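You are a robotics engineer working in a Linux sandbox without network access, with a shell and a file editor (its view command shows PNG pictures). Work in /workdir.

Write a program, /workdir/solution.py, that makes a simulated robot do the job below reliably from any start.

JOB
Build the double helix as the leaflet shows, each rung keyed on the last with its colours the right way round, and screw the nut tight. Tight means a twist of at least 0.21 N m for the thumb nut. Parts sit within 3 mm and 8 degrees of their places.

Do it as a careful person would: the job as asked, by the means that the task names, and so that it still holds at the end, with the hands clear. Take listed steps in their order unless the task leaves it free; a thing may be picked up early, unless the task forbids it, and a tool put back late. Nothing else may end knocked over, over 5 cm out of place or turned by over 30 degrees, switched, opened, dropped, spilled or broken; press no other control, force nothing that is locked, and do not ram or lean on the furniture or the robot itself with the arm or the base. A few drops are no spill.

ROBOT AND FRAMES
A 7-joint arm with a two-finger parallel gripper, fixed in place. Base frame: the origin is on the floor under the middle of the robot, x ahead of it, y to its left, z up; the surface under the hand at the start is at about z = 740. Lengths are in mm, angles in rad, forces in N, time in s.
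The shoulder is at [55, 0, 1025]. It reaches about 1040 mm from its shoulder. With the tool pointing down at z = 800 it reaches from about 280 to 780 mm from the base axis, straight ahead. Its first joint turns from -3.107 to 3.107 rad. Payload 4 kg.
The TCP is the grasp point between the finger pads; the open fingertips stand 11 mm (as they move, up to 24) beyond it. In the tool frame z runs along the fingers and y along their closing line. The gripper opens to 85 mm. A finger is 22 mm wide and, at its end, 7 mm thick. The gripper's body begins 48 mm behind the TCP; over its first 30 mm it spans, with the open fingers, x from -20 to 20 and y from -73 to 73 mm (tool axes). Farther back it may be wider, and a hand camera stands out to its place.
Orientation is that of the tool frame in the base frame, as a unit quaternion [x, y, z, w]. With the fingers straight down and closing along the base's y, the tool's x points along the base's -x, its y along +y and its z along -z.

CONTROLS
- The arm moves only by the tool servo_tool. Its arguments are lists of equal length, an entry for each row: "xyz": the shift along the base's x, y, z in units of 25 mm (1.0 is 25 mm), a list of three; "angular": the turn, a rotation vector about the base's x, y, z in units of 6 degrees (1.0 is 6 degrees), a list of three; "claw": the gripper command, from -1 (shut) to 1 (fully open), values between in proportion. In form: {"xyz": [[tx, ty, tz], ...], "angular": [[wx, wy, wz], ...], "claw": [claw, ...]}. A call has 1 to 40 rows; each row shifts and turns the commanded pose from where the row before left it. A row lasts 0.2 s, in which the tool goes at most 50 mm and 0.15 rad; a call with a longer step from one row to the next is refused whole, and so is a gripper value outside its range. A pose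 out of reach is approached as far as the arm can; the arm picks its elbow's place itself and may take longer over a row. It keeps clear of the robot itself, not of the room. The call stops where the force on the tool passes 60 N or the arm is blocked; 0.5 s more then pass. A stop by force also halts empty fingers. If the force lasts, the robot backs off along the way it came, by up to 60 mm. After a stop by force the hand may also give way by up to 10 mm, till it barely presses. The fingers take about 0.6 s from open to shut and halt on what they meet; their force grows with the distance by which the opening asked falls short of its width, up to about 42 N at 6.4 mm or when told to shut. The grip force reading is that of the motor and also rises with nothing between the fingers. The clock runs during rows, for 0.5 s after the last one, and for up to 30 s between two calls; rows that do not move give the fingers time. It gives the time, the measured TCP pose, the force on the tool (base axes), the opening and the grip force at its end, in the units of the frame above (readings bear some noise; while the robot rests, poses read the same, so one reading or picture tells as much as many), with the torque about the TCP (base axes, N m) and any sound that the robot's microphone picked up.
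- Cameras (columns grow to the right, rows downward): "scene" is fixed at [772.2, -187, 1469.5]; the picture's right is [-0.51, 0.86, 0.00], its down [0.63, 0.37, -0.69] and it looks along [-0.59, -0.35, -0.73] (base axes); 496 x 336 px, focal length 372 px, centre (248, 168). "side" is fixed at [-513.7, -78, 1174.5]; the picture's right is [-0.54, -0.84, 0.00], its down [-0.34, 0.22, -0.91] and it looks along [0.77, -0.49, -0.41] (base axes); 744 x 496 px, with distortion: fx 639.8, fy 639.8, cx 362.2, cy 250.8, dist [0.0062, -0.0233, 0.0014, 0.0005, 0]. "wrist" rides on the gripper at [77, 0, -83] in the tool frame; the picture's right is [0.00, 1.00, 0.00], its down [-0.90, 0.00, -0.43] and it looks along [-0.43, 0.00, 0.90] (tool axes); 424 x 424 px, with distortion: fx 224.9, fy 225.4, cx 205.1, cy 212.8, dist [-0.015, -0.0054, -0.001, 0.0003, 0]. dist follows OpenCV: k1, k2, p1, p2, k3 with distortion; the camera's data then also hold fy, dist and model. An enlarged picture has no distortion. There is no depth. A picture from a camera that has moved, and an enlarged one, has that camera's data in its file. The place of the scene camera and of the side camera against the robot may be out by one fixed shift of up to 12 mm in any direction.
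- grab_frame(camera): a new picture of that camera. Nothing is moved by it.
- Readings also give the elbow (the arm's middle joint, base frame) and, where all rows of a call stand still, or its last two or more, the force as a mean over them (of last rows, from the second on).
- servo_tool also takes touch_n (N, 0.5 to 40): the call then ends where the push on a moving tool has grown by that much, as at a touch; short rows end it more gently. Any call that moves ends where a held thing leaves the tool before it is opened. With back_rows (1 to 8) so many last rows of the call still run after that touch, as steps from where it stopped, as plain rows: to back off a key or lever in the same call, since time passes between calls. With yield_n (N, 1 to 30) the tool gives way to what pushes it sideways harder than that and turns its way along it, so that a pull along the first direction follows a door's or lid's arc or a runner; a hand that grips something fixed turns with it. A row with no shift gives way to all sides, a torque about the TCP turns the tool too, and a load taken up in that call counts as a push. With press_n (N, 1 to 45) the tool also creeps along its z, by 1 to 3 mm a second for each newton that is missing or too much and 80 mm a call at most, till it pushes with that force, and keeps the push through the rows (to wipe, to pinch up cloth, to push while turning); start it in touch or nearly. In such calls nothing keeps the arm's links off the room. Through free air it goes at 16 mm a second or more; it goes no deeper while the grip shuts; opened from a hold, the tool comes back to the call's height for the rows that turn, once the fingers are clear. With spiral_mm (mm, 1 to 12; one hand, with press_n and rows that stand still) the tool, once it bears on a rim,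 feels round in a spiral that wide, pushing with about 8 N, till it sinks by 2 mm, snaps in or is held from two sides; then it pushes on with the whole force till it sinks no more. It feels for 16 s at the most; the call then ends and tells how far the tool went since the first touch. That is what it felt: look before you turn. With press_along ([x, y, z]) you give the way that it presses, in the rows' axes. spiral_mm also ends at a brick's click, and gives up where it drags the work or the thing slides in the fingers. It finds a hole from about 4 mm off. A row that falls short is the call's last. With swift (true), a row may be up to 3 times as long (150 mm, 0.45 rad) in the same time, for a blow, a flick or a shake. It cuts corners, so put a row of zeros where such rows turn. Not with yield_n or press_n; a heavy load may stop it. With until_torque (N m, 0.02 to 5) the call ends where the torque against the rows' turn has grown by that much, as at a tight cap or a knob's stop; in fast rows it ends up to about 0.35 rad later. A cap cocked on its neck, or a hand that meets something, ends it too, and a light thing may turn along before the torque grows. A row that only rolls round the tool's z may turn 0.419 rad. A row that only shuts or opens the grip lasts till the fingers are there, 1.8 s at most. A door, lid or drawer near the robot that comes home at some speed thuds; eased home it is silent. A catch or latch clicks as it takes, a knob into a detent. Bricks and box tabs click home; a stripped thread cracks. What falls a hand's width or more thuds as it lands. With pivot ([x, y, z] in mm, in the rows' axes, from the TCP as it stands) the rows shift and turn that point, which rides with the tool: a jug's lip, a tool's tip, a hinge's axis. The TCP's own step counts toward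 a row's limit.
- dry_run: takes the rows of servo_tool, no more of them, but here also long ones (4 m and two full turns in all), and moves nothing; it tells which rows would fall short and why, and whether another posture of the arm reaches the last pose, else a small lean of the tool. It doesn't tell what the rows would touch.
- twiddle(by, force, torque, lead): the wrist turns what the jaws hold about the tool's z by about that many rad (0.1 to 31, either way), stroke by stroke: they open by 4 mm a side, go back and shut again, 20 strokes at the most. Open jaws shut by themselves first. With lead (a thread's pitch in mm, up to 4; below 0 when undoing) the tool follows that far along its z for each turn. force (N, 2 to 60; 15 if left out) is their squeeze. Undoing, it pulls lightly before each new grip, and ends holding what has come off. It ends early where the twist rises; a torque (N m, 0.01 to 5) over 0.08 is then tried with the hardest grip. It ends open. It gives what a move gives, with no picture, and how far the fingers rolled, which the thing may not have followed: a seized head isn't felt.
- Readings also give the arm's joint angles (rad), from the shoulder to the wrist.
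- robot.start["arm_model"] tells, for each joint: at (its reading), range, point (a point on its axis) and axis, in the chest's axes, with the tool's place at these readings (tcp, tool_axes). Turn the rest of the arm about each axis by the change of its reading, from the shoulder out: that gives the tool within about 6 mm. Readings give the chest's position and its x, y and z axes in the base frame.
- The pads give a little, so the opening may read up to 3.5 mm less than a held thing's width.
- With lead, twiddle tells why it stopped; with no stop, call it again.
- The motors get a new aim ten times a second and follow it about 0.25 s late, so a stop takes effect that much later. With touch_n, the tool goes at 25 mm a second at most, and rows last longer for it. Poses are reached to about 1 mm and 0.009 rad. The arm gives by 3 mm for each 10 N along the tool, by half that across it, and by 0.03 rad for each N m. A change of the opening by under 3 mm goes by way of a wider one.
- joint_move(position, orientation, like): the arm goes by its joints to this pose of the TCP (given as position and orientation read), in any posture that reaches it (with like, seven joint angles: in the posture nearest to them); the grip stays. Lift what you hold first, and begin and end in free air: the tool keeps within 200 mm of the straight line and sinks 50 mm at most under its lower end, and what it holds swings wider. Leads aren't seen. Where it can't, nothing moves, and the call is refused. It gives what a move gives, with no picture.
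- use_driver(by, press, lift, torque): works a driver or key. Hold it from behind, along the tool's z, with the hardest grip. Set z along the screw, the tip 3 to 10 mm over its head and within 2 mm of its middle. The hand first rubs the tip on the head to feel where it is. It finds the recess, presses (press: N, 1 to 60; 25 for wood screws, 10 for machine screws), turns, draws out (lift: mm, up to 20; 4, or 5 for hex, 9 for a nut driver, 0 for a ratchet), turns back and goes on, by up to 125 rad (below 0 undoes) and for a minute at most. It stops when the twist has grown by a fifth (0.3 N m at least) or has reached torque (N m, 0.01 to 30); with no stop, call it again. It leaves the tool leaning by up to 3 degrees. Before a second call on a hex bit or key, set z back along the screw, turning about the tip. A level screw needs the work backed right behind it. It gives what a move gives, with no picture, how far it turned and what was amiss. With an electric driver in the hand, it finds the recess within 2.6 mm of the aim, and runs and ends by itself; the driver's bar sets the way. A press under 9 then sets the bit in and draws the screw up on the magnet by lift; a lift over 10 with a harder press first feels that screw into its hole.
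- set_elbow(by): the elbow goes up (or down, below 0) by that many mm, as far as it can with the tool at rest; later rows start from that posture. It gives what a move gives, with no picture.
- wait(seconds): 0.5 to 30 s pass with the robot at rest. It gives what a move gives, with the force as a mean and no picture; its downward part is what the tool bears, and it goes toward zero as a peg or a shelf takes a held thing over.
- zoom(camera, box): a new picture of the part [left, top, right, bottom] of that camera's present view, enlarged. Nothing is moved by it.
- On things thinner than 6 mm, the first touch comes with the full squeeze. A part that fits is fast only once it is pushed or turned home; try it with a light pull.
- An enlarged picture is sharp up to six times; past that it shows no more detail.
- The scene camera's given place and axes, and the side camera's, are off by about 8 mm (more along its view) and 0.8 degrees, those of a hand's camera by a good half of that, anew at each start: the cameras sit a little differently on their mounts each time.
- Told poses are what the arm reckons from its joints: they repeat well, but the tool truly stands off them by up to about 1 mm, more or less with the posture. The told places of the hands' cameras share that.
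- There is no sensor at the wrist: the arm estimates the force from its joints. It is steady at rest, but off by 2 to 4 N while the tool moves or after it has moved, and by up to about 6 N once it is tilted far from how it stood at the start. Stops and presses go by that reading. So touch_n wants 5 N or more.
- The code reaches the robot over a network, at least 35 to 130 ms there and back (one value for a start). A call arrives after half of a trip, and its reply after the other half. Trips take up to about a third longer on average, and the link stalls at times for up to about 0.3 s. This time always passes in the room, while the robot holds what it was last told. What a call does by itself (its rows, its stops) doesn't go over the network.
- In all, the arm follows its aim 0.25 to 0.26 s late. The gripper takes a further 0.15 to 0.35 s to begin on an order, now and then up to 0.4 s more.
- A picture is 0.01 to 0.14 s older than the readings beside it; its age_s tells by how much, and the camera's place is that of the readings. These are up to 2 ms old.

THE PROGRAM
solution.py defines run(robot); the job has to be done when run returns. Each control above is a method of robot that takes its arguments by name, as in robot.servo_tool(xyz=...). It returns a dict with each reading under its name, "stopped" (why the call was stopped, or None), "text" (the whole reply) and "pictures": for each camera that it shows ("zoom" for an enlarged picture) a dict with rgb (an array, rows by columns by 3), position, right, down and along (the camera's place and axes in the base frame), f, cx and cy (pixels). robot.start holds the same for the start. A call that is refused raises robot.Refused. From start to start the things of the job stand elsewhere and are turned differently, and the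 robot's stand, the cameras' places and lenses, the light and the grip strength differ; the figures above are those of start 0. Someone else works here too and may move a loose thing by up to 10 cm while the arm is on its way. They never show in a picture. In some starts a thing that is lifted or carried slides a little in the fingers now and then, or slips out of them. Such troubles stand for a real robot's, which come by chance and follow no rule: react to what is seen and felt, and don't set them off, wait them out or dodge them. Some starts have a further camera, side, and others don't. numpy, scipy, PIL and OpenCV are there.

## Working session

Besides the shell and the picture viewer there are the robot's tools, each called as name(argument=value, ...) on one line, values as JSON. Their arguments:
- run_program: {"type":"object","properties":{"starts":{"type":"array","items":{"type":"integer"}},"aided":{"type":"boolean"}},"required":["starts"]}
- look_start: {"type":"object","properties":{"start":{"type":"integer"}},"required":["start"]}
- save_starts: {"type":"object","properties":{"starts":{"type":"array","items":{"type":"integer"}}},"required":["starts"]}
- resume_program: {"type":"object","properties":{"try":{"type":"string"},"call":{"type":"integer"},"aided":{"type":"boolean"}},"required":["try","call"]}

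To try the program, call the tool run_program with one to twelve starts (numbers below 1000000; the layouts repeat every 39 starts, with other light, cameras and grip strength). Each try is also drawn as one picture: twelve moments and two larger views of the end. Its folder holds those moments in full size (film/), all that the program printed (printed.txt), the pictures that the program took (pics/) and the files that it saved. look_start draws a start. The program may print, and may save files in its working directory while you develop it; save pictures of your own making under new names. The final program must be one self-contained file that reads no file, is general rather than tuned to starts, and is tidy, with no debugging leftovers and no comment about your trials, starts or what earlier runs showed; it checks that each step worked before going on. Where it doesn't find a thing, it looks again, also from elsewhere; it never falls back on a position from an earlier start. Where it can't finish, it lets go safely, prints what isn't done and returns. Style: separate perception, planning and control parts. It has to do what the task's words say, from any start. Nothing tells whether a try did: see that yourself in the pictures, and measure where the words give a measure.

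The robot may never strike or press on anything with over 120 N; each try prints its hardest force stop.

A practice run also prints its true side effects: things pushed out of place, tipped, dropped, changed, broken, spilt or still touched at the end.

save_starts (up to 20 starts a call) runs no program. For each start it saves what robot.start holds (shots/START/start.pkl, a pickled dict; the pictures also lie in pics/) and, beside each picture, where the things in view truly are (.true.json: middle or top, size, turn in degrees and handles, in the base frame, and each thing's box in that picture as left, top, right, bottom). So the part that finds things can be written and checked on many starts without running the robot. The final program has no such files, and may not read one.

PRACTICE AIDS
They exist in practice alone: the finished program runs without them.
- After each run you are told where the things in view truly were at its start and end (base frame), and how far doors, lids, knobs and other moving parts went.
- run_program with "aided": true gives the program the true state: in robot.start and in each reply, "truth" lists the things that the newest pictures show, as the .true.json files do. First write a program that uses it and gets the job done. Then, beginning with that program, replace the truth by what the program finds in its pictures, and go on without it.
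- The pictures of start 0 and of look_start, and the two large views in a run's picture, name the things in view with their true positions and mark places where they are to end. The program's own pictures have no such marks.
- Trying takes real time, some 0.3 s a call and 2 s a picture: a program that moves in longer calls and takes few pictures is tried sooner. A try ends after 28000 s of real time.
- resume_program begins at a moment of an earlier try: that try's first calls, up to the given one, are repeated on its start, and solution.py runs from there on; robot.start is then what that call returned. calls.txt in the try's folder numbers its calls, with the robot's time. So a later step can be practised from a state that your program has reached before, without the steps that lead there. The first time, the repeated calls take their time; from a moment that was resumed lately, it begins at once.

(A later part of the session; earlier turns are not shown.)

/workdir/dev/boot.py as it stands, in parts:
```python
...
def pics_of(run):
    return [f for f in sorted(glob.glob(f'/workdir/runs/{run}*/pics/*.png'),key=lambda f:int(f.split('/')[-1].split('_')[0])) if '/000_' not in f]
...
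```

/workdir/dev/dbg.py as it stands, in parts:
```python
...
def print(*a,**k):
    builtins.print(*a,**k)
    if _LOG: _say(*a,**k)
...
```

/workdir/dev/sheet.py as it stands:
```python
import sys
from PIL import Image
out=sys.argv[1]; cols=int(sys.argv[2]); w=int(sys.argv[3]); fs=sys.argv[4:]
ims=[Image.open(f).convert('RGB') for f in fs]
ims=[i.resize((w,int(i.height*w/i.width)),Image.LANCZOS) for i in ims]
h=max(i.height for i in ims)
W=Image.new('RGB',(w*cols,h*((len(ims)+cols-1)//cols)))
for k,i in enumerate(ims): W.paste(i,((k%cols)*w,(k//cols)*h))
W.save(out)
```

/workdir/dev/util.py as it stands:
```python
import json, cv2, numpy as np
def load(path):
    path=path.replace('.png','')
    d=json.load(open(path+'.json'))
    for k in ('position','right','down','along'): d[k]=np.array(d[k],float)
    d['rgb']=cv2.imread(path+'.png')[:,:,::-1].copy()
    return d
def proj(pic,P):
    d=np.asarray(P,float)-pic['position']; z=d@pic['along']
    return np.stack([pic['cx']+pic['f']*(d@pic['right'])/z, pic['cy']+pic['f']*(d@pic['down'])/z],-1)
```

```bash
cd /workdir && cp final_v1.py solution.py; for f in runs/046_*/trace.txt; do echo == $f; grep -a "CYCLE\|Setback\|leant" $f | uniq | cut -c1-170; done
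```

```text
== runs/046_start0/trace.txt
CYCLE red to side from 0 let go 63 com 17.3 to 87 moved 12 <-21.2 -0.1 38.4|-0.1 20.0 0.1> 
CYCLE red to back from 87 let go 152 com 18.7 to 156 moved 7 <-25.9 10.7 32.1|88.7 15.7 -0.2> 
CYCLE red real from 156 let go 31 com 16.3 to 0 moved 13 <-26.0 11.3 32.4|87.5 17.3 -0.3> 
CYCLE green to side from 0 let go 63 com 17.0 to 87 moved 9 <-20.8 -0.1 38.5|-0.6 20.2 -0.3> 
CYCLE green to back from 87 let go 150 com 16.4 to 155 moved 5 <-25.6 10.9 32.0|87.9 15.8 -0.3> 
CYCLE green real from 155 let go 32 com 23.5 to 86 moved 18 <26.2 -11.0 33.1|84.5 28.3 179.4> 
CYCLE green real from 86 let go 30 com 15.6 to 0 moved 8 <26.4 -10.1 31.8|89.3 15.8 -179.6> 
CYCLE nut to side from 0 let go 63 com 16.3 to 0 moved 15 <-2.1 -0.2 28.0|7.9 8.3 -134.5> 
CYCLE nut to side from 0 let go 63 com 16.7 to 0 moved 22 <-0.1 0.2 26.7|0.2 -0.2 -105.3> 
CYCLE nut to side from 0 let go 63 com 16.1 to 90 moved 9 <0.3 0.3 26.4|0.4 0.7 134.9> 
CYCLE nut to back from 90 let go 178 com 13.5 to 180 moved 1 <11.2 -0.3 14.8|-18.0 -57.0 21.8> 
CYCLE nut real from 180 let go 89 com 15.7 to 91 moved 2 <-5.6 0.4 10.9|-8.5 -29.1 -162.1> 
== runs/046_start1/trace.txt
CYCLE green to side from 0 let go 62 com 17.0 to 87 moved 11 <-21.0 0.3 38.3|-0.3 20.1 0.1> 
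CYCLE green to back from 87 let go 152 com 18.1 to 156 moved 5 <-25.4 9.5 31.0|89.4 15.4 0.7> 
CYCLE green real from 156 let go 32 com 16.5 to 0 moved 10 <25.3 -10.7 33.2|86.5 17.8 179.7> 
CYCLE green to side from 0 let go 62 com 16.9 to 87 moved 10 <-21.0 -0.1 39.2|-0.1 19.7 0.1> 
CYCLE green to back from 87 let go 133 com 20.7 to 86 moved 18 <-25.4 10.6 32.2|88.7 15.7 -0.1> 
CYCLE green to back from 86 let go 116 com 18.0 to 156 moved 11 <-24.3 13.3 33.9|86.9 16.8 -4.0> 
CYCLE green real from 156 let go 160 com 16.3 to 156 moved 1 <-27.0 -0.1 17.7|-0.7 19.1 -0.7> 
CYCLE green real from 156 let go 37 com 16.8 to 0 moved 12 <25.7 -10.9 33.1|86.3 18.5 179.3> 
CYCLE nut to side from 0 let go 63 com 16.9 to 0 moved 20 <-0.0 -0.5 25.6|0.9 -0.0 -15.0> 
CYCLE nut to side from 0 let go 63 com 16.3 to 0 moved 19 <-0.6 0.2 26.8|0.0 -0.6 -44.7> 
put t792 <346.8 -397.7 772.8|-1.5 -61.6 67.7> e[-4.3 -8.  10.2] F[0.2, -0.3, -0.3] o30.7 j[ 1.5 -1.7  1.6  0.8  0.7  1.9  1.9]  ['the upper arm leant on something, up to 
CYCLE nut to side from 0 let go 61 com 25.0 to 0 moved 18 <-0.6 -0.2 26.8|0.9 0.8 -74.4> 
== runs/046_start11/trace.txt
Setback the fingers have closed: the blue and green rung is out of them
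Setback the green and blue rung is not as it was seen
CYCLE green to back from 86 let go 132 com 21.3 to 87 moved 19 <-25.8 10.7 32.3|89.1 15.8 0.3> 
CYCLE green to back from 87 let go 133 com 19.8 to 87 moved 14 <-25.9 10.7 31.8|89.1 15.8 0.1> 
CYCLE green to back from 87 let go 133 com 20.7 to 87 moved 15 <-25.3 11.6 32.6|88.3 16.0 -1.0> 
CYCLE green to back from 87 let go 132 com 20.1 to 87 moved 17 <-26.1 10.9 31.9|88.9 15.8 0.0> 
CYCLE green to back from 87 let go 132 com 19.8 to 156 moved 6 <-26.3 10.4 32.2|89.0 15.7 0.3> 
Setback there is no room to lay the green and blue rung down
== runs/046_start12/trace.txt
CYCLE green to side from 0 let go 63 com 17.0 to 86 moved 12 <-21.5 0.1 38.6|-0.2 19.7 -0.3> 
CYCLE green to back from 86 let go 150 com 17.6 to 156 moved 11 <-25.6 9.8 31.4|88.8 16.1 0.4> 
CYCLE green real from 156 let go 50 com 17.3 to 0 moved 7 <22.5 -10.7 38.5|86.2 22.1 179.8> 
CYCLE green to side from 0 let go 63 com 17.2 to 86 moved 13 <-21.6 0.1 39.2|-0.5 19.8 -0.0> 
CYCLE green to back from 86 let go 150 com 17.1 to 156 moved 8 <-26.3 8.1 31.6|-88.0 15.4 3.2> 
put t595 <347.4 -505.1 780.4|-42.0 -10.1 108.3> e[ 1.6  1.2 -1.1] F[3.9, -1.5, 1.0] o10.1 j[-1.1  1.2  0.7  1.2 -1.3  1.6 -2.5]  ['the wrist leant on something, up to 30 
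CYCLE green real from 156 let go 49 com 16.4 to 0 moved 13 <25.3 -11.3 32.7|86.9 6.9 179.9> 
CYCLE nut to side from 0 let go 63 com 17.0 to 0 moved 22 <-0.2 -0.2 28.3|0.1 0.1 -104.9> 
CYCLE nut to side from 0 let go 63 com 16.5 to 0 moved 21 <0.1 -0.3 25.9|0.6 -0.3 -45.1> 
CYCLE nut to side from 0 let go 64 com 16.6 to 0 moved 22 <0.0 -0.1 26.5|0.1 -0.3 -45.8> 
== runs/046_start2/trace.txt
CYCLE green to side from 0 let go 62 com 17.2 to 87 moved 10 <-21.4 -0.2 38.4|0.1 20.0 0.0> 
CYCLE green to back from 87 let go 150 com 17.4 to 156 moved 5 <-25.7 10.6 31.5|89.0 15.8 -0.1> 
CYCLE green real from 156 let go 31 com 17.0 to 0 moved 13 <25.4 -10.9 31.1|86.2 16.7 179.3> 
CYCLE red to side from 0 let go 63 com 17.2 to 86 moved 10 <-20.8 -0.1 38.4|-0.4 20.0 -0.0> 
CYCLE red to back from 86 let go 133 com 20.7 to 156 moved 7 <26.5 -10.5 32.3|88.8 15.4 179.9> 
Setback there is no room to lay the red and yellow rung down
== runs/046_start3/trace.txt
CYCLE green to side from 0 let go 62 com 16.8 to 87 moved 8 <-21.0 0.3 38.0|-0.3 19.6 -0.1> 
CYCLE green to back from 87 let go 150 com 17.3 to 156 moved 7 <-26.2 10.0 31.8|89.2 15.7 0.7> 
Setback there is no room to lay the green and blue rung down
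== runs/046_start4/trace.txt
Setback the fingers have closed: the yellow and red rung is out of them
CYCLE green to side from 0 let go 63 com 17.0 to 86 moved 9 <-21.0 0.0 38.4|0.1 19.8 0.1> 
Setback the fingers have closed: the green and blue rung is out of them
CYCLE red to side from 0 let go 62 com 17.3 to 86 moved 10 <-21.9 -0.1 37.9|-0.3 19.7 0.4> 
CYCLE red to back from 86 let go 132 com 21.1 to 86 moved 15 <-25.7 9.9 32.1|89.5 16.0 0.7> 
CYCLE red to back from 86 let go 132 com 20.6 to 86 moved 17 <-25.8 10.2 32.3|89.3 15.8 1.1> 
CYCLE red to back from 86 let go 130 com 20.8 to 87 moved 14 <-25.0 10.9 32.8|89.3 16.1 0.1> 
CYCLE red to back from 87 let go 132 com 21.0 to 86 moved 13 <-24.8 11.8 33.3|88.9 16.5 -0.6> 
CYCLE red to back from 86 let go 132 com 21.4 to 86 moved 14 <-25.0 10.9 32.6|88.9 16.3 -0.2> 
CYCLE nut to side from 0 let go 63 com 16.6 to 0 moved 20 <-0.5 0.6 26.5|-0.6 -0.5 -14.5> 
CYCLE nut to side from 0 let go 64 com 16.8 to 0 moved 18 <0.5 0.0 25.7|0.1 0.2 -45.2> 
CYCLE nut to side from 0 let go 63 com 16.4 to 0 moved 19 <-0.4 0.2 26.4|0.3 -0.3 -74.7> 
== runs/046_start5/trace.txt
CYCLE green to side from 0 let go 62 com 17.4 to 86 moved 10 <-21.6 -0.2 38.8|-0.0 19.9 0.0> 
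CYCLE green to back from 86 let go 152 com 17.5 to 156 moved 5 <-26.9 7.5 33.2|-87.3 15.9 3.7> 
CYCLE green real from 156 let go 32 com 17.0 to 0 moved 9 <-25.8 9.5 35.4|85.8 16.2 1.1> 
CYCLE red to side from 0 let go 62 com 17.6 to 87 moved 10 <-22.0 0.4 37.8|-0.2 19.7 0.2> 
CYCLE red to back from 87 let go 149 com 16.7 to 156 moved 5 <-25.6 9.7 32.1|89.8 15.5 0.9> 
Setback there is no room to lay the red and yellow rung down
== runs/046_start6/trace.txt
Setback the blue and green rung has slid in the fingers
CYCLE red to side from 0 let go 63 com 17.3 to 87 moved 11 <-21.3 0.1 37.9|0.0 19.8 0.4> 
CYCLE red to back from 87 let go 132 com 20.1 to 86 moved 15 <-26.0 10.1 32.2|-87.8 15.7 1.3> 
CYCLE red to back from 86 let go 149 com 19.2 to 156 moved 3 <29.8 -9.7 19.2|89.9 0.2 -179.4> 
CYCLE red real from 156 let go 50 com 17.8 to 0 moved 12 <-30.9 8.7 20.6|86.2 -0.7 2.3> 
CYCLE red to side from 0 let go 63 com 17.0 to 87 moved 12 <-21.2 0.2 38.2|-0.3 20.2 0.2> 
CYCLE red to back from 87 let go 130 com 20.5 to 86 moved 16 <-25.6 10.1 32.1|-87.9 16.0 1.2> 
CYCLE red to back from 86 let go 149 com 19.2 to 156 moved 5 <30.1 -10.1 19.3|-89.4 -0.1 -179.5> 
CYCLE red real from 156 let go 47 com 17.6 to 0 moved 6 <-30.9 8.1 20.6|88.2 -0.8 3.3> 
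CYCLE nut to side from 0 let go 63 com 16.6 to 0 moved 19 <-0.4 0.4 26.7|0.2 -0.2 -105.1> 
CYCLE nut to side from 0 let go 63 com 16.1 to 0 moved 18 <-0.3 0.0 26.4|0.0 0.1 -164.9> 
Setback the fingers have closed: the nut is out of them
== runs/046_start7/trace.txt
CYCLE red to side from 0 let go 62 com 17.1 to 86 moved 12 <-21.7 0.2 38.1|-0.3 20.0 -0.0> 
CYCLE red to back from 86 let go 132 com 20.6 to 86 moved 17 <-25.6 10.2 31.7|88.2 15.7 -0.1> 
CYCLE red to back from 86 let go 130 com 20.7 to 156 moved 13 <-25.9 9.7 32.7|89.9 15.6 1.2> 
Setback there is no room to lay the red and yellow rung down
== runs/046_start8/trace.txt
Setback the stand has been moved
CYCLE green to side from 0 let go 63 com 17.2 to 86 moved 9 <-20.5 0.2 38.3|-0.8 19.9 -0.3> 
CYCLE green to back from 86 let go 152 com 18.0 to 156 moved 8 <-26.0 10.5 32.1|89.2 15.6 -0.2> 
CYCLE green real from 156 let go 36 com 17.1 to 0 moved 21 <26.1 -11.4 31.4|86.6 18.2 178.8> 
CYCLE green to side from 0 let go 63 com 17.4 to 87 moved 10 <-21.6 -0.0 38.7|-0.0 20.1 0.3> 
CYCLE green to back from 87 let go 150 com 16.6 to 156 moved 4 <-26.5 10.5 32.2|89.2 15.4 0.1> 
CYCLE green real from 156 let go 31 com 16.9 to 0 moved 13 <26.0 -10.9 32.3|86.2 17.5 179.3> 
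CYCLE nut to side from 0 let go 73 com 16.9 to 0 moved 92 <-4.4 0.0 29.3|21.8 -5.5 -76.8> missing
CYCLE nut to back from 90 let go 168 com 14.9 to 180 moved 2 <11.9 -0.1 15.2|-45.9 -60.5 54.6> 
CYCLE nut real from 180 let go 90 com 16.5 to 90 moved 5 <-5.6 -0.1 11.7|-22.1 -20.5 -131.0> 
CYCLE nut real from 90 let go 0 com 10.0 to 0 moved 0 <-10.5 0.1 23.2|4.8 -60.2 -7.3> 
== runs/046_start9/trace.txt
CYCLE green to side from 0 let go 63 com 17.1 to 87 moved 10 <-21.7 0.1 39.0|-0.4 19.9 -0.1> 
CYCLE green to back from 87 let go 149 com 17.3 to 156 moved 6 <-25.9 10.5 32.0|89.7 15.7 0.4> 
CYCLE green real from 156 let go 32 com 16.9 to 0 moved 12 <25.9 -10.8 32.6|84.7 17.7 178.8> 
CYCLE green to side from 0 let go 62 com 17.2 to 87 moved 11 <-21.4 -0.0 37.8|-0.4 19.8 -0.5> 
CYCLE green to back from 87 let go 132 com 20.2 to 156 moved 5 <-25.1 10.8 31.5|88.8 15.8 -0.6> 
CYCLE green real from 156 let go 159 com 15.9 to 156 moved 0 <-28.6 0.3 18.5|-0.4 19.9 -0.4> 
Setback the green and blue rung is not seen in the fingers
CYCLE green real from 86 let go 49 com 17.6 to 0 moved 8 <26.0 -10.7 32.1|88.6 15.6 179.9> 
CYCLE nut to side from 0 let go 63 com 17.0 to 90 moved 9 <-0.2 -0.0 25.8|0.2 -0.1 -44.9> 
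CYCLE nut to back from 90 let go 179 com 13.7 to 180 moved 1 <10.5 -0.4 14.9|-18.5 -57.1 22.0> 
CYCLE nut real from 180 let go 90 com 15.9 to 90 moved 2 <-5.1 0.2 11.5|-21.7 20.7 -48.4> 
CYCLE nut real from 90 let go 0 com 10.0 to 0 moved 0 <-10.8 -0.3 24.1|24.9 -55.1 -31.7> 
```

```bash
cd /workdir && cat dev/boot.py dev/t38.py
```

```text
import sys,glob,json,pickle,time
sys.path.insert(0,'/workdir/dev')
from util import load
for _f in sorted(glob.glob('/workdir/src/*.py')): exec(compile(open(_f).read(),_f,'exec'))
exec(open('/workdir/dev/dbg.py').read())
def draw(view,S,pose,k=1,im=None,col=(0,0,255)):
    if im is None: im=cv2.resize(view.rgb[:,:,::-1].astype(np.uint8),None,fx=k,fy=k,interpolation=cv2.INTER_CUBIC)
    P,_=visible_outline(S,pose.inv()(view.pose.p)); P=pose(P); P=P[view.shows(P)]
    for u in view.project(P): cv2.circle(im,tuple(np.round((u+.5)*k*8-4).astype(int)),9,col,-1,cv2.LINE_AA,3)
    return im
def truth(i):
    T={}
    for f in glob.glob(f'/workdir/shots/{i}/pics/*.true.json'):
        for t in json.load(open(f))['things']: T[(t['name'],tuple(t['centre']))]=t
    return list(T.values())
def pics_of(run):
    return [f for f in sorted(glob.glob(f'/workdir/runs/{run}*/pics/*.png'),key=lambda f:int(f.split('/')[-1].split('_')[0])) if '/000_' not in f]
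class Replay:
    """fake robot that hands out the recorded pictures from an index on"""
    def __init__(s,run,k):
        s.files=pics_of(run); s.k=k; s.used=[]
        st=int(glob.glob(f'/workdir/runs/{run}*')[0].split('start')[-1])
        s.start=pickle.load(open('/workdir/shots/0/start.pkl','rb'))
        s.first=load((glob.glob(f'/workdir/runs/{run}*/pics/000_wrist.png') or [f for f in s.files if 'wrist' in f])[0])
    def next(s,key):
        f=s.files[s.k]; s.k+=1; s.used.append(f)
        assert (key=='zoom')==('zoom' in f),(key,f)
        return {'pictures':{key:load(f)}}
    def grab_frame(s,camera): return s.next(camera)
    def zoom(s,camera,box): return s.next('zoom')
def restore(run,i):
    sn=pickle.load(open(glob.glob(f'/workdir/runs/{run}*/snaps.pkl')[0],'rb'))[i]
    rob=Replay(run,sn['pic']); hand=Hand(rob); eyes=Eyes(rob,hand); eyes.first=View(rob.first); scene=Scene()
    def dec(x):
        k=x[0]
        if k=='P': return Pose(x[1],x[2])
        if k=='T': return Thing(x[1],dec(x[2]),*x[3:])
        if k=='S': return globals()[x[1]]
        if k=='L': return [dec(y) for y in x[1]]
        if k=='V': return View(load(rob.files[x[1]]),dec(x[2]),[(finger_screens(x[4],1 if sn['cal'] else 9),dec(x[3]))] if x[3] else [])
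        return x[1]
    for k in ('stand','leaflet','things'): setattr(scene,k,dec(sn[k]))
    scene.table,scene.levels=sn['table'],sn['levels']
    for k in ('spread','ground'): setattr(scene,k,None if sn[k] is None else ConvexHull(sn[k]))
    eyes.mount,eyes.calibrated=dec(sn['mount']),sn['cal']
    hand.pose,hand.aim,hand.roll,hand.opening=dec(sn['pose']),dec(sn['aim']),sn['roll'],sn['opening']
    look=Lookout(eyes,scene); args=dec(sn['args'])
    return look,sn['name'],args
exec(open('/workdir/dev/boot.py').read())
import re
_g=glob.glob
glob.glob=lambda p:_g(re.sub(r'(044_start\d+)\*',r'\1',p))
holds={'side':rolled(np.pi/2)@rung_grip(0).shifted((2,0,3))@Pose(-UP*2.5),'back':rolled(np.pi)@rung_grip(LEAN),'back.7':rolled(np.pi)@rung_grip(0.7)}
for st in (0,1,2,3,4,6,7,8,9,10,11,12):
    run=f'044_start{st}'; sn=pickle.load(open(f'/workdir/runs/{run}/snaps.pkl','rb'))
    reach=Reach(pickle.load(open(f'/workdir/shots/{st}/start.pkl','rb')))
    ids=[i for i,s in enumerate(sn) if s['name']=='held']
    for i in ids[0],ids[len(ids)//2]:
        look,name,(part,ld)=restore(run,i); scene=look.scene; hand=look.eyes.hand; part.fallen=True
        out=[]
        for key,hold in holds.items():
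            ld=hold.inv(); t=time.time()
            release=set_down(part,ld)@ld.inv()
            spot=free_spot(scene,reach,part,release,RUNG_GRIP,hand.pose.p)
            ok=spot and route(scene,reach,hand.aim,hand.roll,reach.within(spot.raised(HOVER)@release),14,ld)
            out.append('%s %s %.1fs'%(key,'none' if spot is None else 'ok  ' if ok else 'NOROUTE',time.time()-t))
        print(st,i,len(scene.things),' | '.join(out),flush=True)
```

```bash
cd /workdir && for s in 2 3 5 7 11; do echo == $s; grep -a -n -B9 -m1 "no room" runs/046_start$s/trace.txt | cut -c1-230; done; for s in 1 12; do echo == $s; grep -a -n -B7 -A2 "leant" runs/046_start$s/trace.txt | cut -c1-300; done
```

```text
== 2
172-travel True t530 <371.8 -402.7 1034.8|0.0 -20.1 -52.3> e[0. 0. 0.] F[0.1, -0.7, 1.1] o84.8 j[-0.6  0.3  0.3  1.7 -0.1  0.9  0.1]   [503.37 0.88 0.77 -0.00]
173-travel True t535 <153.1 -501.2 1035.4|-0.2 -20.2 -79.4> e[0. 0. 0.] F[1.9, -0.1, 0.2] o84.8 j[-1.   0.3  0.5  1.7 -0.2  0.9  0.2]   [503.37 0.88 0.77 -0.00]
174-travel True t540 <323.3 -587.5 1035.1|-0.2 -19.9 -65.9> e[0. 0. 0.] F[0.5, 0.4, 1.1] o84.8 j[-0.9  0.6  0.4  1.2 -0.3  1.1  0.2]   [616.45 1.05 0.87 0.00]
175-#133 from_all_round all round red 0.93 <301.5 -544.5 763.4|23.0 -7.2 92.8> 155.88
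176-CYCLE red to back from 86 let go 133 com 20.7 to 156 moved 7 <26.5 -10.5 32.3|88.8 15.4 179.9> 
177-travel True t551 <323.0 -499.3 825.2|23.3 11.0 100.5> e[0. 0. 0.] F[1.0, 0.3, 0.3] o28.4 j[-0.8  0.9  0.1  1.4  0.5  1.   2.3]   [569.19 1.02 0.74 2.25]
178-#134 neighbours #135 measure measure fallen red 0.87 <301.2 -544.3 763.1|22.7 -7.1 92.8>
179-shut t556 <302.6 -512.9 774.0|23.1 11.2 100.7> e[ 0.  -0.6 -0.3] F[-0.3, -0.2, 1.2] o14.0 j[-0.8  0.9  0.1  1.4  0.5  0.9  2.3]  
180-#136 held held 0.79 23.50 <-27.8 1.0 17.3|-1.1 19.0 -1.4>
181:Setback there is no room to lay the red and yellow rung down
== 3
119-#89 from_all_round all round green 0.90 <-15.2 -501.1 764.1|22.9 -7.2 -85.3> 155.97
120-all round green 0.86 <-90.6 -424.0 740.8|-0.1 0.2 85.9> 0.22
121-CYCLE green to back from 87 let go 150 com 17.3 to 156 moved 7 <-26.2 10.0 31.8|89.2 15.7 0.7> 
122-#90 stand_has_moved #91 stand_from_afar afar 0.92 [-0.49  0.21]
123-#92 stand_has_moved #93 stand_from_afar afar 0.92 [-0.6   0.22]
124-travel True t323 <53.1 -545.5 802.5|-55.1 3.9 -101.2> e[0. 0. 0.] F[2.7, 2.3, 1.6] o23.6 j[-1.   1.3  0.4  1.   0.4  1.5 -0.6]   [655.97 1.63 0.74 -0.76]
125-#94 neighbours #95 measure measure fallen green 0.80 <-14.9 -501.2 763.5|22.6 -7.1 -85.4>
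126-shut t328 <11.2 -534.3 772.8|-55.6 3.5 -102.2> e[-0.2  0.   1.3] F[-1.5, 1.6, 4.3] o10.3 j[-1.1  1.3  0.4  1.1  0.4  1.4 -0.6]  
127-#96 held held 0.83 26.50 <-26.2 8.2 34.7|86.3 15.6 2.5>
128:Setback there is no room to lay the green and blue rung down
== 5
180-#147 from_all_round all round red 0.86 <419.4 -135.8 762.7|23.1 -7.2 154.0> 155.80
181-all round green 0.81 <505.4 -65.5 739.2|-0.4 0.4 -1.4> 0.56
182-CYCLE red to back from 87 let go 149 com 16.7 to 156 moved 5 <-25.6 9.7 32.1|89.8 15.5 0.9> 
183-#148 stand_has_moved #149 stand_from_afar afar 0.50 [-10.08  -0.8 ]
184-#150 stand_has_moved #151 stand_from_afar afar 0.46 [-9.83 -0.83]
185-travel True t537 <345.3 -173.8 803.2|-55.0 4.0 137.6> e[0. 0. 0.] F[-0.7, -0.7, -0.1] o23.2 j[ 1.4 -1.   2.5  2.1 -0.5  0.7 -2.1]   [369.65 1.03 0.46 -1.62]
186-#152 neighbours #153 measure measure fallen red 0.77 <419.7 -135.2 762.8|22.7 -7.1 154.0>
187-shut t543 <379.5 -139.1 770.5|-55.3 3.9 137.7> e[0.3 0.4 1.1] F[-0.5, -0.2, 0.7] o9.9 j[ 1.4 -1.2  2.5  2.2 -0.5  0.5 -2.1]  
188-#154 held held 0.97 52.53 <-25.0 11.1 32.8|87.1 17.6 -0.5>
189:Setback there is no room to lay the red and yellow rung down
== 7
137-travel True t416 <265.9 -478.5 1035.1|-0.3 -19.9 -66.7> e[0. 0. 0.] F[0.8, -1.2, -0.5] o85.1 j[-0.4  0.4  1.1  1.6 -0.5  1.   0.4]   [513.29 0.89 0.78 0.00]
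138-#105 from_all_round all round red 0.83 <239.6 -438.6 764.2|23.2 -7.2 127.6> 155.70
139-CYCLE red to back from 86 let go 130 com 20.7 to 156 moved 13 <-25.9 9.7 32.7|89.9 15.6 1.2> 
140-#106 stand_has_moved #107 stand_from_afar afar 0.52 [-6.4   5.91]
141-#108 stand_has_moved #109 stand_from_afar afar 0.67 [ 0.06 -0.26]
142-travel True t430 <152.8 -416.7 800.8|-57.4 14.1 93.8> e[0. 0. 0.] F[0.7, 0.7, 1.0] o22.9 j[-1.4  1.1  0.8  1.9 -1.4  1.8 -1.3]   [433.17 1.13 0.39 -1.53]
143-#110 neighbours #111 measure measure fallen red 0.85 <239.6 -438.7 763.8|22.8 -7.0 127.6>
144-shut t436 <200.2 -420.8 771.5|-58.0 13.9 94.1> e[0.7 0.  1.1] F[2.4, -0.8, 4.2] o10.4 j[-1.4  1.2  0.7  1.9 -1.5  1.7 -1.3]  
145-#112 held held 0.98 40.50 <-16.0 10.9 41.2|83.8 33.4 -0.6>
146:Setback there is no room to lay the red and yellow rung down
== 11
222-#154 from_all_round all round green 0.76 <-6.4 -568.8 762.3|23.1 -7.3 -87.1> 155.78
223-all round green 0.71 <-116.4 -548.1 738.8|0.3 0.1 91.1> 0.31
224-CYCLE green to back from 87 let go 132 com 19.8 to 156 moved 6 <-26.3 10.4 32.2|89.0 15.7 0.3> 
225-#155 stand_has_moved #156 stand_from_afar afar 0.85 [ 0.35 -0.9 ]
226-#157 stand_has_moved #158 stand_from_afar afar 0.87 [ 0.45 -0.92]
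227-travel True t652 <55.7 -614.1 806.5|-49.5 5.4 -102.5> e[0. 0. 0.] F[-1.5, -1.2, 0.9] o23.1 j[-1.2  1.4  0.2  0.4  0.5  1.8 -0.4]   [718.57 1.82 0.74 -0.49]
228-#159 neighbours #160 measure measure fallen green 0.82 <-6.8 -568.3 762.5|22.6 -7.2 -87.1>
229-shut t657 <14.9 -601.6 770.7|-49.8 5.5 -102.2> e[-0.4 -0.1 -0.1] F[-1.9, -0.7, 3.6] o9.9 j[-1.3  1.4  0.2  0.6  0.6  1.6 -0.5]  
230-#161 held held 0.71 18.50 <-27.2 10.2 27.3|74.0 19.7 -0.0>
231:Setback there is no room to lay the green and blue rung down
== 1
246-CYCLE nut to side from 0 let go 63 com 16.3 to 0 moved 19 <-0.6 0.2 26.8|0.0 -0.6 -44.7> 
247-travel True t772 <373.7 -386.3 821.9|0.1 0.1 -64.7> e[0. 0. 0.] F[1.8, 0.5, -0.8] o48.0 j[ 1.7 -0.9  2.3  1.7  0.8  1.  -0.8]   [508.01 0.81 0.72 -0.24]
248-#159 neighbours #160 measure measure nut 0.94 <0.3 -0.4 0.2|0.0 0.0 -0.8> 0.00
249-shut t777 <373.8 -385.9 767.3|-0.2 -0.5 -65.7> e[0.2 0.1 1. ] F[1.6, 1.0, -0.6] o30.7 j[ 1.7 -0.9  2.4  1.7  0.9  0.9 -0.9]  
250-#161 held held 1.00 43.00 <-0.6 -0.2 26.8|0.9 0.8 -74.4>
251-travel True t789 <349.8 -383.7 819.4|0.4 -63.4 66.0> e[0. 0. 0.] F[1.4, 1.0, -1.9] o30.7 j[ 1.4 -1.7  1.6  0.9  0.6  1.9  1.8]   [665.43 1.88 0.77 2.57]
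252-#162 held held 0.99 43.00 <0.1 -0.6 26.8|0.6 0.6 -74.3>
253:put t792 <346.8 -397.7 772.8|-1.5 -61.6 67.7> e[-4.3 -8.  10.2] F[0.2, -0.3, -0.3] o30.7 j[ 1.5 -1.7  1.6  0.8  0.7  1.9  1.9]  ['the upper arm leant on something, up to 65 N', 'hardest press of base, trunk or arm so far: 65 N'] 62.63 <1.7 -3.9 12.7|1.1 1.1 0.5>
254-travel True t803 <384.7 -231.7 1036.1|-0.3 -19.8 -35.2> e[0. 0. 0.] F[0.0, 0.5, -1.9] o37.8 j[ 1.  -0.2  1.4  2.   0.4  0.9 -0.3]  ['hardest press of base, trunk or arm so far: 65 N'] [419.97 0.83 0.74 0.00]
255-travel True t808 <383.6 -231.6 1035.9|0.2 -20.4 -35.8> e[0. 0. 0.] F[0.6, -0.4, -1.2] o84.8 j[ 0.9 -0.2  1.4  2.   0.4  0.9 -0.4]  ['hardest press of base, trunk or arm so far: 65 N'] [419.97 0.83 0.74 0.00]
== 12
187-shut t562 <102.8 -466.4 771.2|56.3 -3.5 111.0> e[0.  0.2 1. ] F[-1.4, -1.9, 5.0] o10.3 j[-0.9  1.   0.   1.7  1.   1.1  2.1]  
188-#145 held held 0.78 27.50 <25.3 -11.3 32.7|86.9 6.9 179.9>
189-#146 stand_has_moved #147 stand_from_afar afar 0.66 [-0.13  0.32]
190-#148 stand_has_moved #149 stand_from_afar afar 0.51 [7.44 5.9 ]
191-#150 stand_has_moved #151 stand_from_afar afar 0.48 [ 3.98 11.11]
192-travel True t589 <341.2 -499.4 836.2|-42.8 -0.1 95.7> e[0. 0. 0.] F[5.6, -1.1, -0.3] o10.1 j[-1.   1.   0.8  1.6 -1.4  1.4 -2.3]   [526.93 0.97 0.46 -2.49]
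193-#152 held held 0.79 25.42 <23.2 -10.8 37.9|87.2 22.4 179.1>
194:put t595 <347.4 -505.1 780.4|-42.0 -10.1 108.3> e[ 1.6  1.2 -1.1] F[3.9, -1.5, 1.0] o10.1 j[-1.1  1.2  0.7  1.2 -1.3  1.6 -2.5]  ['the wrist leant on something, up to 30 N'] 49.41 <-1.6 1.4 0.8|-0.0 0.3 0.3>
195-#153 stand_has_moved #154 stand_from_afar afar 0 None
196-#155 stand_has_moved #156 stand_from_afar afar 0.54 [7.34 5.52]
```

```bash
cd /workdir && cat > dev/t40.py <<'EOF'
exec(open('/workdir/dev/boot.py').read())
import re
_g=glob.glob
glob.glob=lambda p:_g(re.sub(r'(04\d_start\d+)\*',r'\1',p))
run=sys.argv[1]; sn=pickle.load(open(f'/workdir/runs/{run}/snaps.pkl','rb')); fs=pics_of(run)
for i in map(int,sys.argv[2:]): print(fs[sn[i]['pic']],end=' ')
EOF
python dev/sheet.py dev/o.png 3 600 $(python dev/t40.py 046_start12 150 152 153 155) $(ls runs/046_start12/pics/000_s*png); ls runs/046_start12/film runs/046_start1/film; grep -n "" runs/046_start12/calls.txt | sed -n 385,402p | cut -c1-200
```

```text
runs/046_start1/film:
00_0s.png
01_72s.png
02_110s.png
03_187s.png
04_285s.png
05_362s.png
06_424s.png
07_482s.png
08_600s.png
09_691s.png
10_733s.png
11_817s.png

runs/046_start12/film:
00_0s.png
01_87s.png
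02_184s.png
03_257s.png
04_360s.png
05_450s.png
06_550s.png
07_584s.png
08_641s.png
09_679s.png
10_734s.png
11_781s.png
385:385 564.0 s zoom
386:386 564.1 s zoom
387:387 569.2 s grab_frame
388:388 577.9 s servo_tool
389:389 580.3 s servo_tool
390:390 580.4 s grab_frame
391:391 584.1 s servo_tool
392:392 584.2 s grab_frame
393:393 587.5 s servo_tool
394:394 588.7 s wait
395:395 588.8 s zoom
396:396 588.9 s zoom
397:397 592.2 s servo_tool
398:398 594.6 s servo_tool
399:399 596.0 s servo_tool
400:400 597.6 s servo_tool
401:401 600.2 s servo_tool
402:402 600.3 s grab_frame
```

View /workdir/dev/o.png

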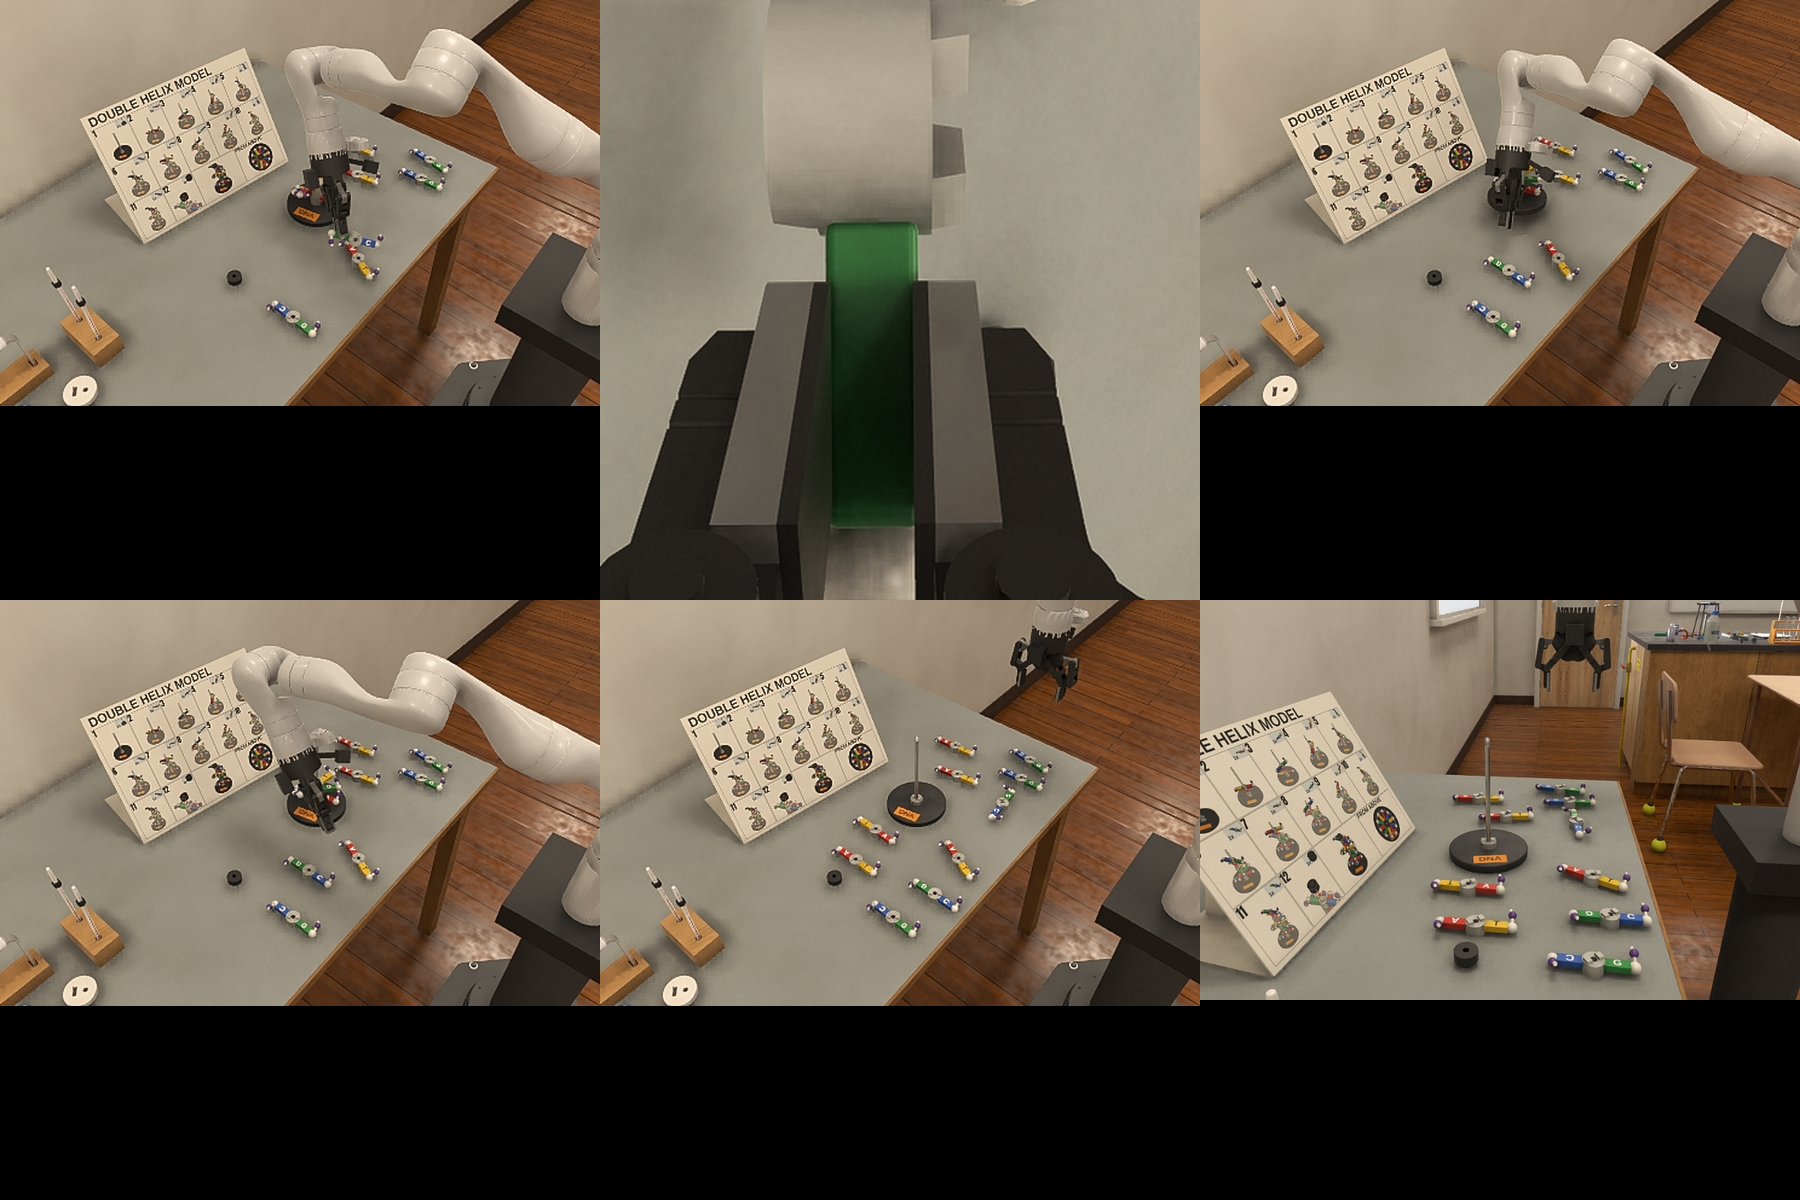

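```bash
cd /workdir && ls runs/046_start1/pics | tail -22; grep -a -n "" runs/046_start1/trace.txt | sed -n 225,254p | cut -c1-170; python - <<'EOF'
import json
d=json.load(open('/workdir/start0/pics/000_scene.png'.replace('.png','.json')));print(d.keys())
import pickle
s=pickle.load(open('/workdir/shots/1/start.pkl','rb'))
print(s['arm_model']); print(s['text'][:1500])
EOF
```

```text
534_scene.json
534_scene.png
540_zoom.json
540_zoom.png
543_zoom.json
543_zoom.png
546_zoom.json
546_zoom.png
550_wrist.json
550_wrist.png
551_zoom.json
551_zoom.png
557_zoom.json
557_zoom.png
561_zoom.json
561_zoom.png
571_zoom.json
571_zoom.png
574_zoom.json
574_zoom.png
577_zoom.json
577_zoom.png
225:travel True t702 <390.0 -243.1 1035.2|0.1 -20.2 -36.5> e[0. 0. 0.] F[0.5, 0.3, -1.3] o84.8 j[ 1.1 -0.   1.8  2.  -0.   0.8  0.1]   [427.92 0.83 0.74 -0.00]
226:travel True t707 <202.5 -383.8 1035.3|0.1 -19.8 -69.2> e[0. 0. 0.] F[1.1, 1.4, -2.3] o84.8 j[ 0.7 -0.   2.   2.  -0.   0.8  0.1]   [427.92 0.83 0.74 -0.00]
227:travel True t711 <385.2 -431.2 1035.7|-0.3 -19.7 -53.2> e[0. 0. 0.] F[0.6, 1.3, -1.3] o84.8 j[ 1.5 -0.5  2.1  1.6  0.6  1.  -0.4]   [528.94 0.91 0.79 0.00]
228:#149 from_all_round all round green 0.74 <269.8 -385.2 740.5|-0.3 0.1 -66.7> 0.33
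229:all round nut 0.77 <377.3 -391.7 740.1|-0.5 0.5 -6.3> 0.76
230:CYCLE nut to side from 0 let go 63 com 16.9 to 0 moved 20 <-0.0 -0.5 25.6|0.9 -0.0 -15.0> 
231:travel True t721 <376.8 -391.6 821.3|-0.0 -0.3 -51.4> e[0. 0. 0.] F[2.9, 0.0, 0.8] o48.0 j[ 1.7 -0.9  2.3  1.6  0.7  1.  -0.6]   [515.02 0.82 0.73 -0.01]
232:#150 neighbours #151 measure measure nut 0.94 <0.3 -0.4 0.6|0.0 0.0 -2.7> 0.00
233:shut t726 <377.8 -392.2 767.2|0.1 -0.2 -53.9> e[ 0.2 -0.1  0.7] F[2.2, 0.4, -2.3] o30.7 j[ 1.8 -0.9  2.4  1.7  0.8  0.9 -0.6]  
234:#152 held held 0.98 41.00 <-0.6 0.2 26.8|0.0 -0.6 -44.7>
235:#153 stand_has_moved #154 stand_from_afar afar 0 None
236:travel True t736 <344.1 -401.5 818.5|0.4 -63.1 24.9> e[0. 0. 0.] F[0.9, 0.1, -2.7] o30.7 j[ 1.  -1.7  1.6  1.6  0.7  1.1  1.3]   [524.52 1.33 0.51 2.65]
237:#155 held held 0.99 42.50 <-0.3 -0.2 27.1|-0.1 -0.4 -44.6>
238:put t739 <343.5 -402.7 764.2|-0.6 -63.2 25.5> e[ 0.4 -0.4  1.2] F[0.3, 0.3, 1.0] o30.7 j[ 1.  -1.8  1.7  1.6  0.7  1.   1.4]   62.77 <0.4 -1.3 0.4|-0.3 0.1 0.2>
239:#156 stand_has_moved #157 stand_from_afar afar 0.73 [0.14 0.17]
240:travel True t751 <389.8 -244.5 1036.1|-0.1 -20.1 -36.2> e[0. 0. 0.] F[0.8, 0.0, -2.7] o37.8 j[ 1.  -0.2  1.5  2.   0.3  0.9 -0.3]   [428.40 0.83 0.74 0.00]
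241:travel True t755 <390.0 -244.1 1035.3|-0.0 -19.8 -36.6> e[0. 0. 0.] F[1.7, -0.2, -1.1] o84.8 j[ 1.1 -0.2  1.5  2.   0.3  0.9 -0.3]   [428.40 0.83 0.74 0.00]
242:travel True t760 <201.8 -384.9 1035.5|-0.1 -20.3 -69.8> e[0. 0. 0.] F[1.6, 1.0, -3.0] o84.8 j[ 0.5 -0.2  1.5  2.   0.4  0.9 -0.4]   [428.40 0.83 0.74 0.00]
243:travel True t764 <385.0 -432.7 1035.0|0.1 -19.9 -53.2> e[0. 0. 0.] F[2.3, -0.6, -1.8] o84.8 j[ 1.4 -0.5  2.   1.6  0.7  1.  -0.5]   [529.51 0.91 0.79 0.00]
244:#158 from_all_round all round green 0.77 <269.5 -385.6 740.5|-0.4 0.2 -66.7> 0.44
245:all round nut 0.74 <373.3 -385.6 740.2|-0.6 0.1 10.2> 0.61
246:CYCLE nut to side from 0 let go 63 com 16.3 to 0 moved 19 <-0.6 0.2 26.8|0.0 -0.6 -44.7> 
247:travel True t772 <373.7 -386.3 821.9|0.1 0.1 -64.7> e[0. 0. 0.] F[1.8, 0.5, -0.8] o48.0 j[ 1.7 -0.9  2.3  1.7  0.8  1.  -0.8]   [508.01 0.81 0.72 -0.24]
248:#159 neighbours #160 measure measure nut 0.94 <0.3 -0.4 0.2|0.0 0.0 -0.8> 0.00
249:shut t777 <373.8 -385.9 767.3|-0.2 -0.5 -65.7> e[0.2 0.1 1. ] F[1.6, 1.0, -0.6] o30.7 j[ 1.7 -0.9  2.4  1.7  0.9  0.9 -0.9]  
250:#161 held held 1.00 43.00 <-0.6 -0.2 26.8|0.9 0.8 -74.4>
251:travel True t789 <349.8 -383.7 819.4|0.4 -63.4 66.0> e[0. 0. 0.] F[1.4, 1.0, -1.9] o30.7 j[ 1.4 -1.7  1.6  0.9  0.6  1.9  1.8]   [665.43 1.88 0.77 2.57]
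252:#162 held held 0.99 43.00 <0.1 -0.6 26.8|0.6 0.6 -74.3>
253:put t792 <346.8 -397.7 772.8|-1.5 -61.6 67.7> e[-4.3 -8.  10.2] F[0.2, -0.3, -0.3] o30.7 j[ 1.5 -1.7  1.6  0.8  0.7  1.9  1.9]  ['the upper arm leant on something, up
254:travel True t803 <384.7 -231.7 1036.1|-0.3 -19.8 -35.2> e[0. 0. 0.] F[0.0, 0.5, -1.9] o37.8 j[ 1.  -0.2  1.4  2.   0.4  0.9 -0.3]  ['hardest press of base, trunk or a
dict_keys(['position', 'right', 'down', 'along', 'f', 'cx', 'cy', 'age_s'])
{'at': [-0.83601, 0.26337, 0.01152, 1.50954, -0.00314, 1.36904, -2.29406], 'range': [[-3.05433, 3.05433], [-2.19911, 2.19911], [-3.05433, 3.05433], [0.03491, 2.53073], [-3.05433, 3.05433], [-2.04204, 2.04204], [-3.05433, 3.05433]], 'point': [[60.0, 0.0, -128.4], [56.0, -3.6, 0.0], [88.0, -48.5, 203.1], [129.5, -84.9, 406.2], [269.4, -233.8, 364.4], [338.2, -311.5, 343.1], [338.3, -311.3, 175.7]], 'axis': [[0.0, 0.0, 1.0], [0.7419, 0.6705, 0.0], [-0.1746, 0.1932, -0.9655], [0.7493, 0.6622, -0.003], [-0.6483, 0.7345, 0.2007], [0.7497, 0.6617, 0.0001], [0.0001, -0.0003, 1.0]], 'slides': [False, False, False, False, False, False, False], 'tcp': [338.3, -311.3, 33.6], 'tool_axes': [[-1.0, 0.0001, 0.0001], [0.0001, 1.0, 0.0003], [-0.0001, 0.0003, -1.0]]}
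time: 0.0
position: [338.2, -311.4, 1058.3]
orientation: [0.0, 1.0, 0.0, 0.0]
force: [0.0, 0.0, 0.0]
ft_torque: [0.0, 0.0, 0.0]
opening: 85.1
gripper_force: 0.0
joint angles: [-0.836, 0.264, 0.012, 1.51, -0.003, 1.368, -2.293]
elbow: [130.0, -85.1, 1431.1]
chest position: [-0.0, -0.0, 1024.7]
chest axes: [[1.0, 0.0, 0.0], [0.0, 1.0, 0.0], [0.0, 0.0, 1.0]]
```

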